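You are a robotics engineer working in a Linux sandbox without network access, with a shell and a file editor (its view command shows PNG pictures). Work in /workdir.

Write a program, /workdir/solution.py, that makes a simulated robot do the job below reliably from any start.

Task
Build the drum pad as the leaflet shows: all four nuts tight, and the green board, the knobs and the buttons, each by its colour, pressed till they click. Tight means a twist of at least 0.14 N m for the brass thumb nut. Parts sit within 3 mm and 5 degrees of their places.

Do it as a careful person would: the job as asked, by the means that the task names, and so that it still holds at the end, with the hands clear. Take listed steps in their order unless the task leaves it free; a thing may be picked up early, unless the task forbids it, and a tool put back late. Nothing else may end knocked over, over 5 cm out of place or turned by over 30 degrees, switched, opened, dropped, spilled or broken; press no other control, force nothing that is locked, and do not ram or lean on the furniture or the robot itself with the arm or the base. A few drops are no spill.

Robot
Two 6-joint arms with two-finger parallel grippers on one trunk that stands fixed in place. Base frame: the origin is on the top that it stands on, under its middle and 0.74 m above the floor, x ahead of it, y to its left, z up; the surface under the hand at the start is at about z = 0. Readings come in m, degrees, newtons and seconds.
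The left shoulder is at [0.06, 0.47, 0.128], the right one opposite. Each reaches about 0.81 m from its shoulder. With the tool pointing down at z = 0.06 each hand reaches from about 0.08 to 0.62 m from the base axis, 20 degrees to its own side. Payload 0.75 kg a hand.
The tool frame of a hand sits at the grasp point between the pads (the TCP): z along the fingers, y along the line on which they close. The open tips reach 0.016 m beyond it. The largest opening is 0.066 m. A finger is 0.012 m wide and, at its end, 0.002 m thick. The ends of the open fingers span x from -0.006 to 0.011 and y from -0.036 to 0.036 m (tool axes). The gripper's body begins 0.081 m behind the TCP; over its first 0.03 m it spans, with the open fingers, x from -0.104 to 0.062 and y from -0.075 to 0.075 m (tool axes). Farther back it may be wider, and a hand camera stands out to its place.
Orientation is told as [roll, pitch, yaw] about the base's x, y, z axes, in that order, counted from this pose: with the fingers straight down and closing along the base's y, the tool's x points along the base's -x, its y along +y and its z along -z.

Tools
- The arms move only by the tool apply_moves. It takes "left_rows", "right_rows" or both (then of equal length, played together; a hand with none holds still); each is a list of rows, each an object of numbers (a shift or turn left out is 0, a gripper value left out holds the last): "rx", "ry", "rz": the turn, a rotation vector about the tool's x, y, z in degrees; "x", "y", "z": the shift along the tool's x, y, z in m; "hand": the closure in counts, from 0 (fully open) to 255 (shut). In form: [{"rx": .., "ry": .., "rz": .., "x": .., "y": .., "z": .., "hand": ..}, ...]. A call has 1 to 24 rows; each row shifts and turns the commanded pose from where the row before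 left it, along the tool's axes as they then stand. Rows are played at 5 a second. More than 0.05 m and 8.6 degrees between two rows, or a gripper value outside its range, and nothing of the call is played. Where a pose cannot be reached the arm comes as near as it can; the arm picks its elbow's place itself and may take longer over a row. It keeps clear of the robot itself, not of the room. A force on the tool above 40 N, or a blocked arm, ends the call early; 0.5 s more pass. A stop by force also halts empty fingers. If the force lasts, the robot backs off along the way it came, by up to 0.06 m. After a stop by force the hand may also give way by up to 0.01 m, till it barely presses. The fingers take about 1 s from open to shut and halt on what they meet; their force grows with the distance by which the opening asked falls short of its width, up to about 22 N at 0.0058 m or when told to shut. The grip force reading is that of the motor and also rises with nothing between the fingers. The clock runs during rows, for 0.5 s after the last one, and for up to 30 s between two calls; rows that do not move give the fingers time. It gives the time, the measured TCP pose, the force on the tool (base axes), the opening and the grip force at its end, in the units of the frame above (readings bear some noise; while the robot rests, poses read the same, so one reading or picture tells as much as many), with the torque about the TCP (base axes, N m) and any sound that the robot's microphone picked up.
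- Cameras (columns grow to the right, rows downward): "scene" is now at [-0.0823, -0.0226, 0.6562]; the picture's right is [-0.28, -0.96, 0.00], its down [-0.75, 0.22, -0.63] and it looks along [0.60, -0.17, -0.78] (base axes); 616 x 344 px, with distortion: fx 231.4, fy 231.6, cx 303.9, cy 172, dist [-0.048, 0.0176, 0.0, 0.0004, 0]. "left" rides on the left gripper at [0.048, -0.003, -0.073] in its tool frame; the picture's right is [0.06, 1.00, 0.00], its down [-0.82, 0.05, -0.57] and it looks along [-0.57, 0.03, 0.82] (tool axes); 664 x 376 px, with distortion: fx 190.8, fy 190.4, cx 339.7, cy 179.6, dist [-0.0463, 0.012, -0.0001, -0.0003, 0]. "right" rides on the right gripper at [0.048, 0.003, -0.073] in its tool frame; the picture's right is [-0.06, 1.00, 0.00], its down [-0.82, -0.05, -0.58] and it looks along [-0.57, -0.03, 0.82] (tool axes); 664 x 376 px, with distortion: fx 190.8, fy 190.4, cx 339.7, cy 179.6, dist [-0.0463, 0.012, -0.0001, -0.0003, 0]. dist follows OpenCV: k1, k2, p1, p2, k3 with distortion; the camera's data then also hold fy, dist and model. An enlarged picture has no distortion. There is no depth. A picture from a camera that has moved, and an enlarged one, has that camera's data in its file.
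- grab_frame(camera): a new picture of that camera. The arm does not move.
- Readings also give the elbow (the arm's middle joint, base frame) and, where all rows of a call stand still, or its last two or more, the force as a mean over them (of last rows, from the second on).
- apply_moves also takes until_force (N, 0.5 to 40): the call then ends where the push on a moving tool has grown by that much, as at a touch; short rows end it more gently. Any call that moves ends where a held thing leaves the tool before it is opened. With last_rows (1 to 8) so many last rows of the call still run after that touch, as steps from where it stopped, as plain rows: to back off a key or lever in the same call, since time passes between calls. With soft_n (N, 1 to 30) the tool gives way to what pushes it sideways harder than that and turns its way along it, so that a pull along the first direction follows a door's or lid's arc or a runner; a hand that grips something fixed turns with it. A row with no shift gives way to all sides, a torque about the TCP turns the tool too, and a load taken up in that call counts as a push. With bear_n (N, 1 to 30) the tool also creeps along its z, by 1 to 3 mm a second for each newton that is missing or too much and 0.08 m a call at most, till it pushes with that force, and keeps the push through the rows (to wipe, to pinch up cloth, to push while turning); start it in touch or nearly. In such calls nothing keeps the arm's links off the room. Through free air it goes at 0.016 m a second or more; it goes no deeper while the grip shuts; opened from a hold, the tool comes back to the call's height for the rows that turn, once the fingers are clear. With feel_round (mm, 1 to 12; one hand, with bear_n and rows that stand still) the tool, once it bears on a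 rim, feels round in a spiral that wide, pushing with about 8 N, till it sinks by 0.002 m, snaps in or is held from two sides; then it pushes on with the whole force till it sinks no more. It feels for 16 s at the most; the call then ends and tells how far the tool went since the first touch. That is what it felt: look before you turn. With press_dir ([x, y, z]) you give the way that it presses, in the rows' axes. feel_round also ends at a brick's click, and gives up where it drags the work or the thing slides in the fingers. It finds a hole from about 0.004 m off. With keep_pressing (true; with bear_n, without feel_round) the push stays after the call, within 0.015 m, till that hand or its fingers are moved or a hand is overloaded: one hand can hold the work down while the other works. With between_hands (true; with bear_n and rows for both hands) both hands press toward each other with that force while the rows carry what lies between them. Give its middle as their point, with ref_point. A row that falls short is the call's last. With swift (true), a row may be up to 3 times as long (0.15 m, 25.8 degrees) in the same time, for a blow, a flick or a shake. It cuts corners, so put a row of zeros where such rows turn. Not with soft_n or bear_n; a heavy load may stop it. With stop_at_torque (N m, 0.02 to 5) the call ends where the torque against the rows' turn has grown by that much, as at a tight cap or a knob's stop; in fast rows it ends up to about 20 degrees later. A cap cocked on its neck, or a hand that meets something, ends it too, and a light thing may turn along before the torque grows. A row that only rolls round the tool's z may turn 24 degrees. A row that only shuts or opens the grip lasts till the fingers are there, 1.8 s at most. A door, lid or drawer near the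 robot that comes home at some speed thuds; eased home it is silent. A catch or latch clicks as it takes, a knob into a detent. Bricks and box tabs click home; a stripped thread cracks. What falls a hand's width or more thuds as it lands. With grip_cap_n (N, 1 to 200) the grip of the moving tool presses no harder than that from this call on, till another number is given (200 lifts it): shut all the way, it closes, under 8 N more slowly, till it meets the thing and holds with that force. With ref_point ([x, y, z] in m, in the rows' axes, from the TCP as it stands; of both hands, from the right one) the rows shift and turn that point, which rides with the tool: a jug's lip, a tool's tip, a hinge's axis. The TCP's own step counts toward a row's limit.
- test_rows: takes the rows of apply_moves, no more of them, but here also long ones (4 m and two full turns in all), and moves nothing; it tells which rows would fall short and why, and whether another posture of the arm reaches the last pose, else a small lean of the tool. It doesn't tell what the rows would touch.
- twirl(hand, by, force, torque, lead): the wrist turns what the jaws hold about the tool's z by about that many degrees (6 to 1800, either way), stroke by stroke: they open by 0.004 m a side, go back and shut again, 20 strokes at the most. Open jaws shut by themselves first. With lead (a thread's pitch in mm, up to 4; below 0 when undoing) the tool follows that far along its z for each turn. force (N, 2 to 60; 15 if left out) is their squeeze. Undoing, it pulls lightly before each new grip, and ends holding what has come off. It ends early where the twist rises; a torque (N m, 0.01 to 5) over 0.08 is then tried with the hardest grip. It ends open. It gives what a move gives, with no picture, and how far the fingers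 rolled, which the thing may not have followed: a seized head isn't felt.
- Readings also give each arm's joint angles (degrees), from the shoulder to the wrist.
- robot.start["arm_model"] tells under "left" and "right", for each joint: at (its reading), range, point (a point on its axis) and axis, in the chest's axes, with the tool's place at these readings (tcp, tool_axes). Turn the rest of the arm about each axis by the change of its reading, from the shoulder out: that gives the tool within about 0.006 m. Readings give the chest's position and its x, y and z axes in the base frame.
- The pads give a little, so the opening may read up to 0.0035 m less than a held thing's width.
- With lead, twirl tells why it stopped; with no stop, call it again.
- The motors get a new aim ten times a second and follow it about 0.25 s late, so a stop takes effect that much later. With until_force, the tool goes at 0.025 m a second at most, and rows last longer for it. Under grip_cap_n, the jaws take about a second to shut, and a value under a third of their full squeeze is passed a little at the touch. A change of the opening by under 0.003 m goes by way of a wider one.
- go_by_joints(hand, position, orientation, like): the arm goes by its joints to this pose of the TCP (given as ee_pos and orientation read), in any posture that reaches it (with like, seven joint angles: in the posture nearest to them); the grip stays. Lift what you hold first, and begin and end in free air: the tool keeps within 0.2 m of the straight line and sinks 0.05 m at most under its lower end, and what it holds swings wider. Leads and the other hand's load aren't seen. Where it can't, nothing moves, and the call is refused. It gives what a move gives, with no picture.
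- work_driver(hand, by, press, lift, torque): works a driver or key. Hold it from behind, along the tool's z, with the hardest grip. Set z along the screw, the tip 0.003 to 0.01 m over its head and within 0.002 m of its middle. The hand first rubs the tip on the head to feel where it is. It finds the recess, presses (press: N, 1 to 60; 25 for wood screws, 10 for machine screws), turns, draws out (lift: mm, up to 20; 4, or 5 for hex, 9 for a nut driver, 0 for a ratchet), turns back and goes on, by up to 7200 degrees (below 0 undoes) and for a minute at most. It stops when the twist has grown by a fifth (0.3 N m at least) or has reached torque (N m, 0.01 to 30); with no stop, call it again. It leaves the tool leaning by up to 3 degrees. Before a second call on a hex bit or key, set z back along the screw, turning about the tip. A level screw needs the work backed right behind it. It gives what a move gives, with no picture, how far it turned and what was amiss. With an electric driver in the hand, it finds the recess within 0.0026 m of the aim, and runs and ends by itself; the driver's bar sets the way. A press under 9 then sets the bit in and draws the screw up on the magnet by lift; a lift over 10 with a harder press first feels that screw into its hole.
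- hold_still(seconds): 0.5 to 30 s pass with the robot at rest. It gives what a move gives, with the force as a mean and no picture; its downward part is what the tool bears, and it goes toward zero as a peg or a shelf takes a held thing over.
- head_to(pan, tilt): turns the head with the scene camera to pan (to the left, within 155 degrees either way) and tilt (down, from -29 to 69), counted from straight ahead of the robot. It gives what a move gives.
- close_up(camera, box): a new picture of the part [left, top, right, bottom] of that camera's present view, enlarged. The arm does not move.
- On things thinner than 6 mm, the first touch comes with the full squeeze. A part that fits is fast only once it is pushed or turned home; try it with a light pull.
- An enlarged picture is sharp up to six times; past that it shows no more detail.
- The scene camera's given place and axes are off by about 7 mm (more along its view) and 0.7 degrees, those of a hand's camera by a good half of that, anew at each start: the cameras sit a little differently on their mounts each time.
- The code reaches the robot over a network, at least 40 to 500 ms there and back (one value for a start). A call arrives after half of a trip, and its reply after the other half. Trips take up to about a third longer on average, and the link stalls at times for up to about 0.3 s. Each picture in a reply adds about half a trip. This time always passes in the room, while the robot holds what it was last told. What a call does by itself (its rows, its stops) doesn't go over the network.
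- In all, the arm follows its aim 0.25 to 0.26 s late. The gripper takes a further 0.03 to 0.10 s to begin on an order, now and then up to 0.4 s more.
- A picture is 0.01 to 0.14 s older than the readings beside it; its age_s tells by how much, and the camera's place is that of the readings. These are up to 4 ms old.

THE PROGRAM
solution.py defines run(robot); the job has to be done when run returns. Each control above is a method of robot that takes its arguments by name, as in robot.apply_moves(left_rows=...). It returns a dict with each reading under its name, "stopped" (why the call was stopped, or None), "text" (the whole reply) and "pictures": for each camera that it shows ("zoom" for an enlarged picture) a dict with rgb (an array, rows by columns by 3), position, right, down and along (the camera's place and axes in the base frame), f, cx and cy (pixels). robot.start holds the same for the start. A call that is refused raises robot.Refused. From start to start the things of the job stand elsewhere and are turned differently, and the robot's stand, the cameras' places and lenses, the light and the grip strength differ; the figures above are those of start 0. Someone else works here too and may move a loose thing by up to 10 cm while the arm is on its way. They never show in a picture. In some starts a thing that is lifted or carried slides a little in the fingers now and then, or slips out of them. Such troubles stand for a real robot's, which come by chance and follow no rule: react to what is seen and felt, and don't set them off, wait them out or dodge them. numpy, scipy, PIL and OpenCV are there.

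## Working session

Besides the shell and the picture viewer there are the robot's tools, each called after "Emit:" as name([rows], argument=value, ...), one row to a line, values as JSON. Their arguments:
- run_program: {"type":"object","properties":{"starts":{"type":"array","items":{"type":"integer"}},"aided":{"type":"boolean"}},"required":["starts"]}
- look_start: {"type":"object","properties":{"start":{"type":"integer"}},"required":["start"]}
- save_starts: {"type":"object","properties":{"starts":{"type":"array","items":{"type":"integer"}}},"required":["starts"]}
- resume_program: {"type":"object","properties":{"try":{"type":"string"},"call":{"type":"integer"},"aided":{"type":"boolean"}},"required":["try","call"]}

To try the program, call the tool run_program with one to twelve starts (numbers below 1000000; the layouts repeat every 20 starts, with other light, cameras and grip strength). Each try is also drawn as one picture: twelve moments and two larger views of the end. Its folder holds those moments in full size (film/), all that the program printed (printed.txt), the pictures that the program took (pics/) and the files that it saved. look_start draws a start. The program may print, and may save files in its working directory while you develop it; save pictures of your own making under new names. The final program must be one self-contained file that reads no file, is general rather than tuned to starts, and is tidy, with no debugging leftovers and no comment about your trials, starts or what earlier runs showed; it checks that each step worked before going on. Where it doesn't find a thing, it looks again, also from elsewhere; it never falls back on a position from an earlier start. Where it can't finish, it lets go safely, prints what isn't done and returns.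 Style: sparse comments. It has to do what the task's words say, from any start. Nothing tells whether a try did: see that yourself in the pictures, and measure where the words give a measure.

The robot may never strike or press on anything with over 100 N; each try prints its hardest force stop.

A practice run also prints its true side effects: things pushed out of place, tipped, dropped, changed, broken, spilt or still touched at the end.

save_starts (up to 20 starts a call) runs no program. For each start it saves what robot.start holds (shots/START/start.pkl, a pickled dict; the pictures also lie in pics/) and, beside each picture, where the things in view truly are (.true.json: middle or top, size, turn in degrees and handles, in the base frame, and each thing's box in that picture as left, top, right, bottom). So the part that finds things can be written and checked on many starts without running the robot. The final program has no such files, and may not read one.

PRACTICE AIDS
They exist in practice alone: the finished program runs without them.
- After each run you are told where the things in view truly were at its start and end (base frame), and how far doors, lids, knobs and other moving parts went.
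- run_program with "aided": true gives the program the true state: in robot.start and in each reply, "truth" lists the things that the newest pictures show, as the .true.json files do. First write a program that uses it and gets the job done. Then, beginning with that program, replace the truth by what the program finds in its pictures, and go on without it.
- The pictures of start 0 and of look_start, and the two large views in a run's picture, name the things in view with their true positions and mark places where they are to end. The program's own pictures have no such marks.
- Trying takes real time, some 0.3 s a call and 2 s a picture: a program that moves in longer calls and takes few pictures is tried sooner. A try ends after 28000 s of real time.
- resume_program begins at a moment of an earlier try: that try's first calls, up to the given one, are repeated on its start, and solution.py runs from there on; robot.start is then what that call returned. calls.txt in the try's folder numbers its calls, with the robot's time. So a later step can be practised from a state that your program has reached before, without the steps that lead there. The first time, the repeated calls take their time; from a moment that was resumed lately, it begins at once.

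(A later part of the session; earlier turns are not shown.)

```bash
cd /workdir; cat src/j_wrench.py src/j_plan.py; cat dbg.py
```

```text
# ---------------------------------------------------------------- turning a thumb nut

TIGHT, WRIST_DRAG, SWING, NUT_GAP = 0.14, 0.07, 158 * DEG, 0.031
NUT_SEATED = (LID_LEVEL + PLATE_THICK) * MM


class Wrench:
    """Runs a nut down its stud and tightens it. twists are those read in tugs, less the wrist's own drag."""

    def __init__(self, arm, nut):
        self.arm, self.nut = arm, nut
        self.twists, self.limit = [], 0.06

    @property
    def gap(self):
        return self.nut.pose[2, 3] - NUT_SEATED

    def hold_point(self):
        return self.nut.pose[:3, 3] * [1, 1, 0] + EZ * (NUT_SEATED + max(0, self.gap) + 0.0085)

    def headroom(self):
        """How far over the plate the open fingertips stay when the wrist rolls."""
        T = self.arm.pose
        return apply(T, 0.016 * EZ)[2] - 0.02 * norm(T[:2, 2]) - NUT_SEATED

    def pose(self, height):
        """The most upright pose in reach, wound back for a stroke."""
        for lean in np.arange(21) * DEG:
            T = self.arm.over(self.hold_point() + EZ * height, lean) @ frame(turn_z(-150 * DEG), -PAD[2] * EZ)
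            if self.arm.solve(T)[2] > 20 * DEG:
                return T
        raise Trouble("the nut is out of reach")

    def measure(self):
        nut = self.nut
        pic = self.arm.zoom(nut.middle, 0.028)
        seen = near_pose(pic, NUT, [nut.pose], spread(3, 0.5), slack=0.014)
        say("nut", seen.merit, seen.pose[:3, 3] / MM, seen.tilt / DEG, versus(seen, pic))  #dbg
        if seen.merit < 0.3:
            raise Trouble("the nut isn't on its stud")
        nut.pose = frame(None, seen.pose[:3, 3])

    def take(self, off_axis):
        arm = self.arm
        if norm(apply(inv(arm.pose), self.hold_point())[:2] * [0.6, 1]) > 0.007:
            raise Trouble("the hand has drifted off the nut")
        arm.settle(self.hold_point(), (off_axis, 0, PAD[2]), 0.7 * MM, 3)
        arm.set_opening(0)
        if abs(arm.width - 0.021) > 0.002:
            raise Trouble("the fingers missed the nut")
        arm.ease(0.6 * MM, self.gap > 4 * MM)

    def turn(self, angle, **options):
        arm = self.arm
        stopped = arm.roll(angle, **options)["stopped"]
        say("  turn", angle / DEG, "twist %.3f" % arm.twist, arm.width / MM, apply(inv(arm.pose), self.nut.middle) / MM, arm.q[5] / DEG, nut_truth(self.nut.middle * [1, 1, 0]))  #dbg
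        return bool(stopped)

    def wind_back(self, to):
        arm = self.arm
        arm.set_opening(NUT_GAP)
        if not arm.tracked:
            arm.regain_track()
        for _ in range(3):
            if self.headroom() < 1.7 * MM:
                arm.creep(arm.pose[:3, 3] + EZ * (3.2 * MM - self.headroom()))
        arm.roll(to - arm.q[5])
        self.measure()

    def stroke(self):
        """One swing of the wrist. Tells whether the twist has risen."""
        self.take(0.8 * MM)
        return self.turn(SWING - self.arm.q[5], stop_at_torque=self.limit + 0.06 * (self.gap > 2 * MM)) or self.arm.twist > 0.15

    def tug(self):
        """Turns till the fingers slip, and tells whether the nut resists. It is taken off-centre, as it walks across them."""
        self.take(3.5 * MM)
        for _ in range(4):
            self.turn(9 * DEG)
            self.twists.append(self.arm.twist - WRIST_DRAG)
        return max(self.twists[-4:]) > 0.07

    def tight(self, margin):
        return self.gap < 2 * MM and sum(twist > TIGHT + margin for twist in self.twists) >= 3

    def tighten(self):
        arm = self.arm
        arm.travel(self.pose(0.03), NUT_GAP + 0.004)
        arm.look()
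        self.measure()
        arm.slide(self.pose(0.014), self.pose(0.002), pace=0.008, rest=2)
        resists, tugs = False, 0
        for _ in range(24):
            if resists:
                resists = self.tug()
                tugs, self.limit = tugs + resists, self.limit + 0.02
            else:
                resists = self.stroke()
            self.wind_back(-60 * DEG if resists else -SWING)
            if tugs >= 2 and self.tight(0.04) or tugs >= 6:
                break
        arm.rise(0.03)
        say("twists", np.array(self.twists) * 100, self.gap / MM)  #dbg
        if not self.tight(0):
            raise Trouble("the nut isn't tight")


# ---------------------------------------------------------------- choosing grips

PAD = np.array([3, 0, 12]) * MM
HOVER, DETOUR = 0.045, 8
SET_DOWN_LEANS = np.arange(-33, 46, 3) * DEG


def cheapest(options, further):
    """The best of some pairs of a cost and a choice, where a further cost is dear to work out."""
    best = (np.inf, None)
    for cost, choice in sorted(options, key=lambda option: option[0]):
        if cost >= best[0]:
            break
        best = min(best, (cost + further(choice), choice), key=lambda option: option[0])
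    return best


def raised(T, height):
    """A tool pose drawn back upward, but only along the faces of its fingers."""
    return shifted(T, unit(EZ - T[:3, 1] * T[2, 1]) * height)


def strain(arm, T, hover):
    """The cost of a pose for the arm's joints."""
    q, above = arm.solve(T), arm.solve(raised(T, hover))
    leeway = min(arm.leeway(q), arm.leeway(above)) / DEG
    if leeway < 1 or norm(q - above) > 40 * DEG:
        return np.inf
    q = np.abs(q) / DEG
    return max(0, 20 - leeway) / 10 + (q[3] / 50) ** 2 + max(0, 30 - q[4]) / 10 + (q[5] / 110) ** 2


def crowding(T, width, bench, part):
    """The cost of how near the open hand comes to other things on its way down to a pose."""
    points, berth = hand_points(width)
    X = np.array([apply(raised(T, height), points) for height in (0, 0.012, 0.03)])
    blocks = [b for b in bench.walls + bench.part_blocks([part]) if b is not bench.floors[-1]]
    room = (distance(within(blocks, X, 0.02), X) - berth).min() / MM
    if room < 0 or (distance(bench.floors, X[0]) - berth).min() < 0:
        return np.inf
    apart = bench.clutter[:, None] - X[0][berth > 0.002]
    sunk = apart[..., 2][np.linalg.norm(apart[..., :2], axis=2) < 0.025].max(initial=-0.01) / MM + 10
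    return max(0, 7 - room) ** 2 / 12 + sunk / 8


def grip_pose(point, turn, lean):
    """The tool's pose in a part's frame."""
    return frame(turn_z(turn) @ turn_y(np.pi - lean), point) @ frame(None, -PAD)


def way_in(arm, part, in_hand, width, seat):
    """The cost and the tool pose with which an arm best brings a held part to its seat."""
    n, pose = part.kind.folds or 24, shifted(seat.pose(arm.bench), EZ * seat.drop)
    poses = [pose @ frame(turn_z(2 * np.pi * k / n)) @ inv(in_hand) for k in range(n)]
    return cheapest([(strain(arm, T, seat.entry + 0.018), T) for T in poses], lambda T: crowding(T, width + 0.009, arm.bench, part))


def falls_to(kind, in_hand, lean):
    """The lean of the tool that matches how a held part comes to rest, when it is let go at this lean."""
    while True:
        leans = lean + np.array([0, -3, 3]) * DEG
        k = np.argmin([kind.height(turn_y(np.pi - a) @ in_hand[:3, :3]) for a in leans])
        if k == 0:
            return lean
        lean = leans[k]


def righting(kind, in_hand):
    """The cost and the tool's lean with which a held part is set down most nearly upright, and its tilt then."""
    options = [(np.inf, 0, 0)]
    for lean in SET_DOWN_LEANS:
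        low, high = (falls_to(kind, in_hand, lean + d * DEG) for d in (-12, 12))
        if abs(low - high) < 7 * DEG and abs(low - lean) < 31 * DEG:
            tilt = angle_between(turn_y(np.pi - low) @ in_hand[:3, 2], EZ)
            options.append((5 * tilt + ((low - lean) / (12 * DEG)) ** 2 + ((lean - 6 * DEG) / (36 * DEG)) ** 4, lean, tilt))
    return min(options)


class Grip:
    def __init__(self, arm, pose, width, spare, key):
        self.arm, self.pose, self.width, self.opening, self.key = arm, pose, width, width + spare, key


def grips(arm, part):
    """The ways for an arm to take a part, each with its cost for the joints and the hold."""
    for k, (width, turn, point) in enumerate(part.kind.grips):
        if turn is None:
            downhill = inv(part.pose)[:3, :3] @ (heading(arm.bearing(part.middle)) if part.tilt % np.pi < 0.1 else EZ)
            turns = np.arctan2(downhill[1], downhill[0]) + np.arange(18) * 20 * DEG
        else:
            turns = np.array([turn, turn + 180]) * DEG
        tips = np.array([(x, s * (width / 2 + 0.006), 0.016) for x in (-0.002, 0.0095) for s in (1, -1)])
        points, berth = hand_points(width)
        for lean in range(-180, 180, 5):
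            for a in turns:
                T = part.pose @ grip_pose(point, a, lean * DEG)
                if T[2, 2] > -0.68 or abs(T[2, 1]) > 0.5:
                    continue
                cost = strain(arm, T, HOVER) + 2 * k + (T[2, 1] / 0.35) ** 2 + ((-T[2, 0] - 0.15) / 0.55) ** 4
                if cost < np.inf:
                    lift = max(0, 1.5 * MM + max(arm.bench.level(tip) - tip[2] for tip in apply(T, tips)))
                    if lift < 0.005 and distance(part.blocks(), apply(T, points[berth > 0.002])).min() > 0.008:
                        for spare, extra in ((0.012, 0), (0.006, 2)):
                            yield cost + extra + 200 * lift, Grip(arm, raised(T, lift), width, spare, (arm, k, lean, a * bool(part.kind.folds)))


def best_grip(arms, part, seat):
    """The grip that brings a part to its seat at least cost, if need be by setting it down on the way."""
    bench, onward = arms[0].bench, {}

    def further(grip):
        if grip.key not in onward:
            arm, k, lean, turn = grip.key
            in_hand = inv(grip_pose(part.kind.grips[k][2], turn, lean * DEG))
            cost, _, tilt = righting(part.kind, in_hand)
            staged = DETOUR + cost if tilt < max(part.tilt - 20 * DEG, 10 * DEG) else np.inf
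            direct = way_in(arm, part, in_hand, grip.width, seat)[0] if -30 <= lean <= 40 else np.inf
            onward[grip.key] = min(staged, direct + ((lean - 13) / 20) ** 2)
        return onward[grip.key] + (crowding(grip.pose, grip.opening, bench, part) if onward[grip.key] < np.inf else 0)

    options = []
    for arm in arms:
        now = arm.pose
        there = norm(now[:3, 3] - part.middle) < 0.09
        for cost, grip in grips(arm, part):
            swing = norm(offset(grip.pose, now)[3:]) / (20 * DEG) if there else 1
            options.append((cost + min(swing, 1) + arm.parked, grip))
    cost, grip = cheapest(options, further)
    say("grip", part.kind.name, cost, grip and (grip.key[0].side, *grip.key[1:], round(onward[grip.key], 1), round(grip.opening - grip.width, 3)), grip and grip.arm.solve(grip.pose) / DEG)  #dbg
    return grip


def way_down(arm, part, taker):
    """The tool pose for setting a held part on a free spot of the mat, from where taker can go on."""
    bench, kind = arm.bench, part.kind
    _, lean, tilt = righting(kind, part.in_hand)
    spots = np.array([(x, y, MAT_TOP) for x in range(-135, 140, 30) for y in range(-300, 301, 30)]) * MM
    room = distance(bench.walls + bench.floors[2:] + bench.part_blocks([part]), spots + 0.008 * EZ) - kind.radius
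    far = sum(np.maximum(np.linalg.norm((spots - a.shoulder)[:, :2], axis=1) - 0.5, 0) for a in {arm, arm if tilt > 0.3 else taker})
    costs = 40 * far + 3 * np.linalg.norm(spots - part.middle, axis=1) + (np.maximum(0.05 - room, 0) / 0.02) ** 2
    options = []
    for k in np.argsort(np.where(room > 0.012, costs, np.inf))[:25]:
        for turn in np.arange(-150, 151, 30) * DEG:
            T = arm.over(spots[k], lean, turn)
            pose = T @ part.in_hand
            T = shifted(T, spots[k] + EZ * kind.height(pose[:3, :3]) - apply(pose, kind.middle))
            options.append((costs[k] + strain(arm, T, HOVER), (T, turn)))

    def further(choice):
        T, turn = choice
        cost = crowding(T, arm.width + 0.014, bench, part)
        if tilt < 0.3 or cost == np.inf:
            return cost
        again = [arm.over(apply(T, PAD), a * DEG, turn + np.pi * ((a > 0) == (lean > 0))) @ frame(None, -PAD) for a in (42, -30)]
        return cost + cheapest([(strain(arm, P, HOVER), P) for P in again], lambda P: crowding(P, arm.width + 0.014, bench, part))[0]

    cost, choice = cheapest(options, further)
    say("way down", cost, lean / DEG, tilt / DEG, choice and choice[0][:3, 3] / MM, choice and arm.solve(choice[0]) / DEG)  #dbg
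    if choice is None:
        raise Trouble("there is no room to set the %s down" % kind.name)
    return choice[0]
import pickle as _pk, time as _tm, os as _os
np.set_printoptions(precision=2, suppress=True, linewidth=200)
U6 = np.r_[[MM] * 3, [DEG] * 3]
class _D: c = None; back = None; t = 0.0; n = 0; truth = {}; log = None; txt = None; robot = None; echo = False
def _fmt(v):
    if isinstance(v, (float, np.floating)): return '%.2f' % v
    if isinstance(v, np.ndarray): return '[' + ' '.join('%.1f' % x for x in v.ravel()) + ']'
    return str(v)
def say(*a):
    s = '%d %.0f ' % (_D.n, _D.t) + ' '.join(map(_fmt, a))
    if _D.txt: _D.txt.write(s + '\n'); _D.txt.flush()
    elif _D.echo: print(s)
def note(*a):
    if _D.log: _pk.dump((_D.n,) + a, _D.log); _D.log.flush()
def extra(r):
    return ' | '.join(l for l in r['text'].splitlines() if not l.startswith(('t:', 'left_', 'right_', 'chest', 'head pan')) and 'joints allow' not in l)
def note_picture(pic, arm=None, found=None):
    pic.n = _D.n
    note('pic', dict(cam=pic.cam, side=arm and arm.side, q=arm and arm.q, mount=arm and arm.mount, width=arm and arm.width,
                     hidden=None if pic.hidden is None else cv2.imencode('.png', pic.hidden.astype(np.uint8))[1],
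                     found=found and (found.pose, found.info, found.share, found.count), error=arm and arm.error, base=arm and arm.bench.base))
def note_move(arm, reply): note('move', dict(side=arm.side, command=arm.command, q=arm.q, tracked=arm.tracked, force=arm.force, pose=arm.pose))
def note_follow(arm, last): note('follow', dict(side=arm.side, goal=last, way=arm.way, qc=arm.link.angles(arm.command), q=arm.q, tracked=arm.tracked, held=arm.held and arm.held.kind.name))
class Spy:
    def __init__(s, robot):
        s._r, s.start, s.Refused = robot, robot.start, robot.Refused
        _D.log, _D.txt, _D.robot = open('log.pkl', 'wb'), open('say.txt', 'w'), s
        _D.truth = robot.start.get('truth')
        if robot.start.get('t', 1) > 0:
            path = open('/workdir/tmp/resume%s' % _os.getcwd().split('start')[-1].split('_')[0]).read()
            _D.back = open(path, 'rb'); s.start, _D.n, _D.t = _pk.load(_D.back)
        note('start', s.start)
        pl = [t['centre'] for t in s.start.get('truth') or [] if t['name'] == 'top plate']
        if pl: _D.c = np.array([pl[0][0], pl[0][1] - .232, 0])
    def __getattr__(s, name):
        f = getattr(s._r, name)
        def g(**k):
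            _D.n += 1
            r = f(**k)
            _D.t = r.get('t', _D.t)
            if r.get('truth'): _D.truth = r['truth']
            note('call', name, k, {a: b for a, b in r.items() if a != 'pictures'})
            if 't' in r and extra(r): say('   >', name, extra(r)[:400])
            return r
        return g

_NAMES = {'block battery': BATTERY, 'small loudspeaker': SPEAKER, 'top plate': PLATE, 'encoder board': BOARD, 'brass thumb nut': NUT, 'yellow arcade button': YELLOW_BUTTON,
          'green arcade button': GREEN_BUTTON, 'red arcade button': RED_BUTTON, 'blue arcade button': BLUE_BUTTON, 'encoder knob': KNOB}
def _near(kind, p):
    ts = [t for t in _D.truth or [] if _NAMES.get(t['name']) is kind]
    return min(ts, key=lambda t: norm(t['centre'] - _D.c - p)) if ts and _D.c is not None else None
def versus(part, pic):
    note('part', dict(kind=part.kind.name, pose=part.pose, pic=pic.n))
    t = _near(part.kind, part.middle)
    return '' if t is None else 'ERR%s tilt %d/%d foot %.0f' % (_fmt((part.middle - t['centre'] + _D.c) / MM), part.tilt / DEG, t['tilt'], t['foot_top_z'][0] / MM)
def nut_truth(stud):
    t = _near(NUT, stud + EZ * .066)
    return '' if t is None else 'TRUE%s yaw %d tilt %d' % (_fmt((t['centre'] - _D.c) / MM), t['yaw'], t['tilt'])
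def _table():
    g = {k: v for k, v in globals().items() if isinstance(v, (type, Kind))}
    g.update({'seat%d' % k: v for k, v in enumerate(SEATS)}); g['robot'] = _D.robot
    return g
def checkpoint(job, label):
    say('=====', label)
    if not _D.log: return
    ids = {id(v): k for k, v in _table().items()}
    for part in job.bench.parts + job.bench.blanks + list(job.filled.values()): part.patch = part.rivals = None
    if job.head.whole: job.head.whole._lab = None
    class P(_pk.Pickler):
        def persistent_id(s, o): return ids.get(id(o))
    with open('check_%d.pkl' % _D.n, 'wb') as f:
        _pk.dump((_D.robot.start, _D.n, _D.t), f); P(f).dump(job)
    if _D.t > 2000 or _os.path.exists('/workdir/tmp/until') and label.startswith(open('/workdir/tmp/until').read().strip()): raise _D.robot.Refused('until')
def resumed(job, robot):
    if not _D.back: return job
    class U(_pk.Unpickler):
        def persistent_load(s, k): return _table()[k]
    old = U(_D.back).load()
    for new, was in zip([job, job.bench, job.head] + job.arms, [old, old.bench, old.head] + old.arms):
        for k, v in new.__dict__.items(): was.__dict__.setdefault(k, v)
    return old
def _guard(f):
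    def g(*a, **k):
        try: return f(*a, **k)
        except (Trouble, _D.robot.Refused): raise
        except Exception:
            import traceback; say('CRASH', traceback.format_exc()); raise Trouble('crash')
    return g
Job.fill, Job.recover = _guard(Job.fill), _guard(Job.recover)
```

```bash
cd /workdir; for d in runs/021_start*; do echo == $d; awk '/===== placed left knob/{p=1} /===== right knob 0/{p=0} /===== placed right knob/{p=1} p' $d/say.txt | grep -E "press|heard|=====" | cut -c1-140; done | head -220
```

```text
== runs/021_start55
1309 1740 ===== placed left knob
1315 1754   press 1.30 [33.7 39.2 78.7] [-1.5 2.5 0.5]
1316 1755   press 1.73 [34.1 38.8 77.9] [-2.2 2.9 1.2]
1317 1756   press 2.28 [34.1 38.9 77.7] [-3.1 4.0 1.7]
1318 1757   press 2.96 [34.2 38.7 77.6] [-1.2 1.6 3.3]
1319 1758    > apply_moves heard: snap
1319 1758   press 4.49 [34.2 39.1 76.6] [2.3 -2.5 7.6]
1373 1823 ===== placed right knob
1378 1830   press 1.06 [18.0 -63.5 80.3] [-0.4 -0.1 1.6]
1379 1831   press 2.44 [17.8 -64.5 77.9] [-3.7 -5.1 0.5]
1380 1832   press 1.69 [17.8 -64.5 77.6] [-4.4 -7.8 -0.6]
1381 1833   press 2.74 [18.0 -64.1 77.5] [-0.2 0.3 4.0]
1382 1834    > apply_moves heard: snap
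1382 1834   press 3.76 [17.8 -64.5 76.7] [-3.0 -5.2 2.1]
== runs/021_start80
956 1206 ===== placed left knob
961 1212   press 0.94 [29.8 41.4 77.6] [-8.0 -10.0 -1.0]
962 1213   press 0 [29.8 41.5 77.6] [-3.4 -4.8 0.6]
963 1214   press 0.36 [30.9 42.6 77.7] [3.2 3.3 3.9]
964 1215    > apply_moves heard: snap
964 1215   press 0.21 [30.3 41.4 76.6] [-5.7 -7.8 0.4]
986 1240 ===== placed right knob
990 1244   press 1.29 [19.1 -62.1 81.3] [-3.2 -2.5 -0.1]
991 1245   press 0.40 [19.0 -62.0 79.6] [-2.3 -4.1 0.2]
992 1246   press 0 [18.5 -62.6 77.7] [-6.7 -6.0 -1.4]
993 1247   press 0 [18.5 -62.5 77.7] [-3.9 -5.5 1.1]
994 1248   press 0 [18.7 -62.2 77.6] [-4.3 -4.3 0.7]
995 1249    > apply_moves heard: snap
995 1249   press 0.33 [19.1 -62.1 76.7] [-4.5 -5.4 1.4]
== runs/021_start81
== runs/021_start82
1030 1506 ===== placed left knob
1038 1522   press 1.34 [33.1 41.3 80.7] [-0.3 1.8 1.2]
1039 1523   press 1.92 [33.2 41.4 80.5] [1.0 -0.7 1.6]
1040 1524   press 3.24 [31.6 42.9 77.6] [-2.8 3.4 1.8]
1041 1526   press 3.15 [31.6 42.9 77.6] [-1.5 2.9 1.3]
1042 1527   press 4.49 [31.8 42.6 77.4] [0.2 -0.4 4.1]
1043 1528   press 5.76 [31.9 42.5 77.2] [-0.1 -1.0 3.6]
1044 1529    > apply_moves heard: snap
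1044 1529   press 6.74 [32.1 42.6 76.5] [-4.9 6.1 5.5]
1080 1577 ===== placed right knob
1087 1588   press 1.05 [21.9 -61.4 77.5] [-4.1 -6.0 0.2]
1088 1589   press 0 [21.8 -61.3 77.3] [-5.4 -8.9 1.0]
1089 1590    > apply_moves heard: snap
1089 1590   press 0 [21.9 -61.3 76.4] [-5.9 -8.2 2.2]
== runs/021_start83
== runs/021_start84
815 1403 ===== placed left knob
820 1412   press 1.10 [33.4 51.0 80.2] [-1.7 -1.9 1.3]
821 1413   press 2.28 [33.6 50.9 78.2] [0.4 2.3 2.0]
822 1414   press 4.75 [34.0 50.2 77.9] [0.8 1.5 3.7]
823 1416    > apply_moves heard: snap
823 1416   press 4.84 [33.0 49.5 76.7] [-4.6 -7.2 0.9]
846 1452 ===== placed right knob
851 1460   press 1.57 [33.6 -52.1 81.2] [-0.5 -0.9 2.0]
852 1462   press 1.42 [33.9 -51.8 80.9] [-0.5 0.5 2.2]
853 1463   press 3.01 [32.7 -52.5 79.0] [-1.2 0.5 1.6]
854 1464    > apply_moves heard: snap
854 1464   press 4.30 [31.9 -54.0 76.7] [-3.0 -2.6 1.6]
== runs/021_start86
1031 1361 ===== placed left knob
1038 1375   press 1.32 [22.9 33.9 79.2] [-2.7 3.8 -1.2]
1039 1376   press 0.74 [23.0 34.1 78.8] [-1.5 3.4 1.3]
1040 1377   press 2.12 [23.5 33.1 77.7] [-1.8 2.8 1.7]
1041 1378   press 2.17 [23.6 33.0 77.5] [0.7 -0.9 2.2]
1042 1379   press 3.13 [23.9 32.6 77.3] [0.8 -1.0 4.2]
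1043 1380    > apply_moves heard: snap
1043 1380   press 4.34 [23.5 33.3 76.9] [0.2 2.0 3.5]
1085 1430 ===== placed right knob
1090 1436   press 1.15 [-0.5 -68.9 77.7] [-5.2 -8.3 -1.2]
1091 1437   press 0 [-0.5 -68.7 77.5] [-5.4 -7.9 -0.5]
1092 1438   press 0 [-0.3 -68.1 77.5] [-0.7 -0.5 1.7]
1093 1439   press 0.15 [0.1 -67.2 77.2] [-0.4 -0.3 3.4]
1094 1440    > apply_moves heard: snap
1094 1440   press 0.81 [0.8 -66.5 76.5] [1.0 0.2 2.1]
== runs/021_start87
971 1486 ===== placed left knob
977 1501   press 1.32 [30.7 43.4 80.7] [-0.2 0.4 1.9]
978 1502   press 1.72 [30.4 43.5 78.4] [-2.8 3.0 1.1]
979 1503   press 0.23 [30.4 43.5 78.1] [-3.8 5.9 -0.1]
980 1504   press 0.72 [30.9 43.1 77.7] [-0.5 0.1 3.0]
981 1506    > apply_moves heard: snap
981 1506   press 2.85 [31.2 42.8 77.1] [0.1 -1.0 2.8]
1004 1540 ===== placed right knob
1009 1548   press 1.06 [18.6 -60.3 79.8] [-1.1 0.4 1.3]
1010 1549    > apply_moves heard: snap
1010 1549   press 2.19 [18.7 -60.5 77.3] [2.4 4.2 2.3]
== runs/021_start88
982 1455 ===== placed left knob
988 1469   press 1.33 [31.8 44.9 79.8] [-0.9 0.7 1.6]
989 1470   press 1.83 [32.0 44.7 79.5] [1.0 -0.4 1.5]
990 1471   press 2.47 [31.9 44.8 78.0] [1.0 -1.1 2.8]
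991 1472    > apply_moves heard: snap
991 1472   press 3.46 [31.3 46.0 76.8] [-2.3 3.4 1.6]
1015 1507 ===== placed right knob
1020 1515   press 1.04 [23.0 -57.9 80.1] [-1.0 0.3 3.6]
1021 1516   press 1.69 [21.8 -58.8 77.6] [-3.7 -6.1 0.1]
1022 1517    > apply_moves heard: snap
1022 1517   press 1.34 [22.1 -58.6 76.4] [-6.8 -9.6 0.0]
== runs/021_start90
== runs/021_start91
952 1252 ===== placed left knob
956 1257   press 0.99 [37.3 53.1 80.4] [0.5 0.3 2.1]
957 1258   press 0.81 [37.2 53.0 80.1] [0.1 1.3 1.9]
958 1259   press 2.16 [35.5 50.7 77.7] [-7.1 -10.1 -2.0]
959 1260   press 1.63 [36.0 51.7 77.7] [-6.7 -10.5 0.5]
960 1261   press 0.80 [36.1 51.9 77.6] [-5.0 -6.6 1.4]
961 1262    > apply_moves heard: snap, pop
961 1262   press 2.12 [36.6 53.0 76.7] [-1.2 -1.2 4.7]
985 1292 ===== placed right knob
990 1298   press 1.36 [37.3 -50.3 80.3] [-1.9 -1.9 1.5]
991 1299   press 1.61 [37.6 -50.0 79.9] [-1.2 -0.9 1.6]
992 1300   press 2.64 [36.8 -50.6 78.6] [-2.3 -2.5 1.2]
993 1301   press 2.32 [36.3 -50.8 77.6] [-1.9 -2.7 2.4]
994 1302   press 3.35 [36.8 -50.6 77.4] [-1.3 0.4 4.0]
995 1304    > apply_moves heard: snap
995 1304   press 4.49 [36.9 -50.8 76.7] [-3.0 -2.6 3.4]
== runs/021_start94
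977 1311 ===== placed left knob
985 1327   press 1.31 [32.6 40.1 80.7] [-3.4 3.5 0.3]
986 1328   press 1.48 [32.8 39.9 80.2] [-0.2 0.5 2.0]
987 1329   press 2.15 [32.7 40.2 78.7] [-2.1 1.9 0.4]
988 1330   press 2.61 [32.7 40.1 77.7] [-2.3 2.6 1.3]
989 1331   press 2.65 [33.0 39.9 77.5] [-0.6 0.5 2.7]
990 1332    > apply_moves heard: snap
990 1332   press 3.89 [32.5 40.7 76.9] [-4.6 3.6 1.9]
1014 1364 ===== placed right knob
1021 1374   press 1.07 [20.1 -63.6 77.7] [-4.9 -6.9 0.4]
1022 1374   press 0.52 [20.2 -63.6 77.7] [-4.0 -5.2 1.8]
1023 1376   press 1.44 [20.5 -63.2 77.5] [0.2 -0.5 3.9]
1024 1377    > apply_moves heard: snap
1024 1377   press 3.02 [20.7 -63.0 76.5] [-5.9 -7.4 1.7]
```

```bash
cd /workdir; cat src/c_kin.py; cat src/f_bench.py; cat build.py; ls exp; cat tmp/ed.py
```

```text
# ---------------------------------------------------------------- an arm's kinematics

def turn_z(a):
    c, s = np.cos(a), np.sin(a)
    return np.array([[c, -s, 0], [s, c, 0], [0, 0, 1]])


def turn_y(a):
    c, s = np.cos(a), np.sin(a)
    return np.array([[c, 0, s], [0, 1, 0], [-s, 0, c]])


class Linkage:
    """Angles are waist, shoulder from upright, elbow from straight, forearm roll, wrist pitch, tool roll."""

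    LOW = np.array([-170, -80, 9, -100, -95, -168]) * DEG
    HIGH = np.array([170, 78, 155, 100, 123, 168]) * DEG

    def __init__(self, start, side):
        model = start["arm_model"][side]
        chest = frame(np.array(start["chest axes"]).T, start["chest position"])
        points = apply(chest, model["point"])
        self.shoulder, elbow, wrist = points[1], points[3], points[5]
        self.upper, self.fore = norm(elbow - self.shoulder), norm(wrist - elbow)
        self.first_pose = chest @ frame(square(np.array(model["tool_axes"]).T), model["tcp"])
        self.hand = EZ * norm(self.first_pose[:3, 3] - wrist)

    def chain(self, q):
        R1 = turn_z(q[0])
        elbow = self.shoulder + self.upper * (R1 @ turn_y(q[1]))[:, 2]
        R3 = R1 @ turn_y(q[1] + q[2])
        wrist = elbow + self.fore * R3[:, 2]
        R4 = R3 @ turn_z(q[3])
        R = R4 @ turn_y(q[4]) @ turn_z(q[5])
        axes = np.array([EZ, R1[:, 1], R1[:, 1], R3[:, 2], R4[:, 1], R[:, 2]])
        return frame(R, wrist + R @ self.hand), axes, np.array([self.shoulder, self.shoulder, elbow, wrist, wrist, wrist])

    def pose(self, q):
        return self.chain(q)[0]

    def jacobian(self, q, point=(0, 0, 0)):
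        T, axes, origins = self.chain(q)
        return np.vstack([np.cross(axes, apply(T, point) - origins).T, axes.T])

    def angles(self, T):
        """The elbow-up angles for a tool pose; out of reach the elbow's is zero."""
        w = apply(T, -self.hand) - self.shoulder
        a, b = self.upper, self.fore
        q3 = np.arccos(np.clip((w @ w - a * a - b * b) / (2 * a * b), -1, 1))
        q2 = np.arctan2(np.hypot(w[0], w[1]), w[2]) - np.arctan2(b * np.sin(q3), a + b * np.cos(q3))
        q1 = np.arctan2(w[1], w[0])
        M = (turn_z(q1) @ turn_y(q2 + q3)).T @ T[:3, :3]
        q4 = wrap(np.arctan2(M[1, 2], M[0, 2]), np.pi)
        M = turn_z(q4).T @ M
        return np.array([q1, q2, q3, q4, np.arctan2(M[0, 2], M[2, 2]), np.arctan2(M[1, 0], M[1, 1])])


# ---------------------------------------------------------------- what stands on the bench

class Trouble(Exception):
    """A step didn't work out."""


def distance(blocks, X):
    """How far each point is from the nearest of the boxes and drums; negative inside."""
    nearest = np.full(X.shape[:-1], 1.0)
    for B, half in blocks:
        a = (X - B[:3, 3]) @ B[:3, :3]
        if len(half) == 2:
            a = np.stack([np.hypot(a[..., 0], a[..., 1]), a[..., 2]], -1)
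        d = np.abs(a) - half
        nearest = np.minimum(nearest, np.linalg.norm(np.maximum(d, 0), axis=-1) + np.minimum(d.max(-1), 0))
    return nearest


def within(blocks, X, margin):
    """Those of the blocks that may come within a margin of the points."""
    apart = spatial.distance.cdist([B[:3, 3] for B, _ in blocks], X.reshape(-1, 3)).min(1)
    return [b for b, d in zip(blocks, apart) if d < b[1].sum() + margin]


@cache
def hand_points(width):
    """Points on the fingers, the gripper's body and its camera, and the extra berth that each needs."""
    points = [(x, s * (width / 2 / MM + thick), 16 - t, 0.05 * t) for t in (0, 6, 13, 21, 31, 45, 62, 80)
              for x in (-2 - 0.35 * t, 3.7, 9.5 + 0.2 * t) for s in (1, -1) for thick in (0, 2 + 0.4 * t)]
    points += [(x, y, z, 8) for x in np.linspace(-104, 62, 6) for y in np.linspace(-75, 75, 5) for z in (-81, -135)
               if z == -81 or abs(y) == 75 or x in (-104, 62)]
    points += [(x, y, -62, 6) for x in (36, 64) for y in (-22, 22)] + [(0, 0, -200, 60)]
    points = np.array(points) * MM
    return points[:, :3], points[:, 3]


class Bench:
    """The landmarks, the fixed obstacles and the parts. base, case and lid are the poses of the robot,
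    the case and the fitted plate. blanks are parts that weren't there at a close look."""

    def __init__(self, shoulders):
        self.shoulders = shoulders
        self.stand = block(0, 0, (30,), 0, 500).at(frame(turn_y(-11 * DEG))) + block(0, 0, (58,), 0, 25)
        for x, y, _ in np.array(shoulders) / MM:
            self.stand += block(x, y, (104,), 0, 14) + block(x, y, (66,), 0, 150)
        self.base, self.case, self.lid, self.parts = np.eye(4), np.eye(4), None, []
        self.clutter, self.sounds, self.blanks = np.zeros((0, 3)), [], []
        self.arrange()
        self.floors, self.walls = self.floors[:1], self.stand.blocks

    def arrange(self):
        """Takes up new poses of the robot, the case or the plate."""
        leaflet = block(0, 0, (8, 213), 0, 305).at(frame(turn_y(29 * DEG), (0.2, 0, 0)))
        floors = block(0, 0, (2000, 2000), -500, 0.15) + block(0, 0, np.add(MAT_HALF, 4), -50, MAT_TOP + 0.15)
        floors += block(0, 0, (80, 100), 0, CASE_FLOOR + 0.15).at(self.case)
        case, lid = case_outside().at(self.case), Edges()
        if self.lid is None:
            self.work = case + case_inside().at(self.case)
        else:
            self.work, lid = Edges(blocks=case.blocks) + PLATE.shape.at(self.lid), Edges(blocks=PLATE.blocks).at(self.lid)
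        studs = sum((block(x, y, (2.6,), 0, STUD_TOP) for x, y in STUDS), Edges()).at(self.case)
        self.landmarks = mat_shape() + self.work
        self.floors, self.walls = (floors + lid).blocks, (self.stand.at(self.base) + leaflet + case + studs + lid).blocks

    def move_case(self, pose, lid_change):
        for part in self.parts:
            if part.placed:
                part.pose = pose @ inv(self.case) @ part.pose
        self.case, self.lid = pose, None if self.lid is None else lid_change @ self.lid
        self.arrange()

    def level(self, point):
        """The height of what lies under a point."""
        return max(B[2, 3] + half[2] for B, half in self.floors if (np.abs(apply(inv(B), point))[:2] < half[:2]).all())

    def loose(self, kind=None):
        return [part for part in self.parts if not part.placed and part.in_hand is None and kind in (None, part.kind)]

    def forget(self, part):
        self.parts = [other for other in self.parts if other is not part]

    def in_reach(self, point):
        return min(norm((apply(self.base, shoulder) - point)[:2]) for shoulder in self.shoulders) < 0.72 and point[0] < 0.33

    def take_in(self, seen):
        """Adds parts that were just seen, and drops the records that they outdate."""
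        stale = [old for old in self.loose() if not any(old.overlaps(part) for part in seen)]
        self.parts = [old for old in self.parts if old in stale or old not in self.loose()] + seen
        for kind in {part.kind for part in seen}:
            apart = {old: min(norm(old.middle - part.middle) for part in seen if part.kind is kind) for old in stale if old.kind is kind}
            surplus = sum(part.kind is kind for part in self.parts) - kind.count
            for old in sorted(apart, key=apart.get)[:max(surplus, 0)]:
                self.forget(old)

    def listen(self, reply):
        for row in reply["text"].splitlines():
            if row.startswith("heard:"):
                self.sounds += [sound.strip() for sound in row[6:].split(",")]
        return reply

    def part_blocks(self, without=()):
        return [b for part in self.parts if part not in without for b in part.blocks()]

    def obstacles(self, *without):
        return self.floors + self.walls + self.part_blocks(without)

    def sight(self):
        return self.landmarks + Edges(blocks=self.part_blocks())
"""python3 build.py [final | experiment.py]"""
import glob,sys,re
src=''.join(open(f).read() for f in sorted(glob.glob('/workdir/src/*.py')))
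mode=sys.argv[1] if len(sys.argv)>1 else ''
if mode=='final':
    src=''.join(l for l in src.splitlines(True) if not l.rstrip().endswith('#dbg'))
else:
    src+='\n'+open('/workdir/dbg.py').read()+'\n'+(open(mode).read() if mode else '')
    src+='\n_run=run\ndef run(robot):\n    t0=_tm.time()\n    try:_run(Spy(robot))\n    finally:print("sim %.0f real %.0f cpu %.0f calls %d"%(_D.t,_tm.time()-t0,_tm.process_time(),_D.n))\n'
compile(src,'solution.py','exec');open('/workdir/solution.py','w').write(src);print(len(src.splitlines()),'lines')
e1.py
e2.py
e3.py
e4.py
restore.py
import glob
def ed(f,*pairs):
    p=glob.glob('/workdir/src/%s*.py'%f);assert len(p)==1,p;s=open(p[0]).read()
    for a,b in zip(pairs[::2],pairs[1::2]):
        if isinstance(a,tuple):
            assert s.count(a[0])==1,(f,a[0],s.count(a[0]));i=s.index(a[0]);j=s.index(a[1],i) if a[1] else len(s);s=s[:i]+b+s[j:]
        else:
            assert s.count(a)==1,(f,a,s.count(a));s=s.replace(a,b)
    open(p[0],'w').write(s)
```

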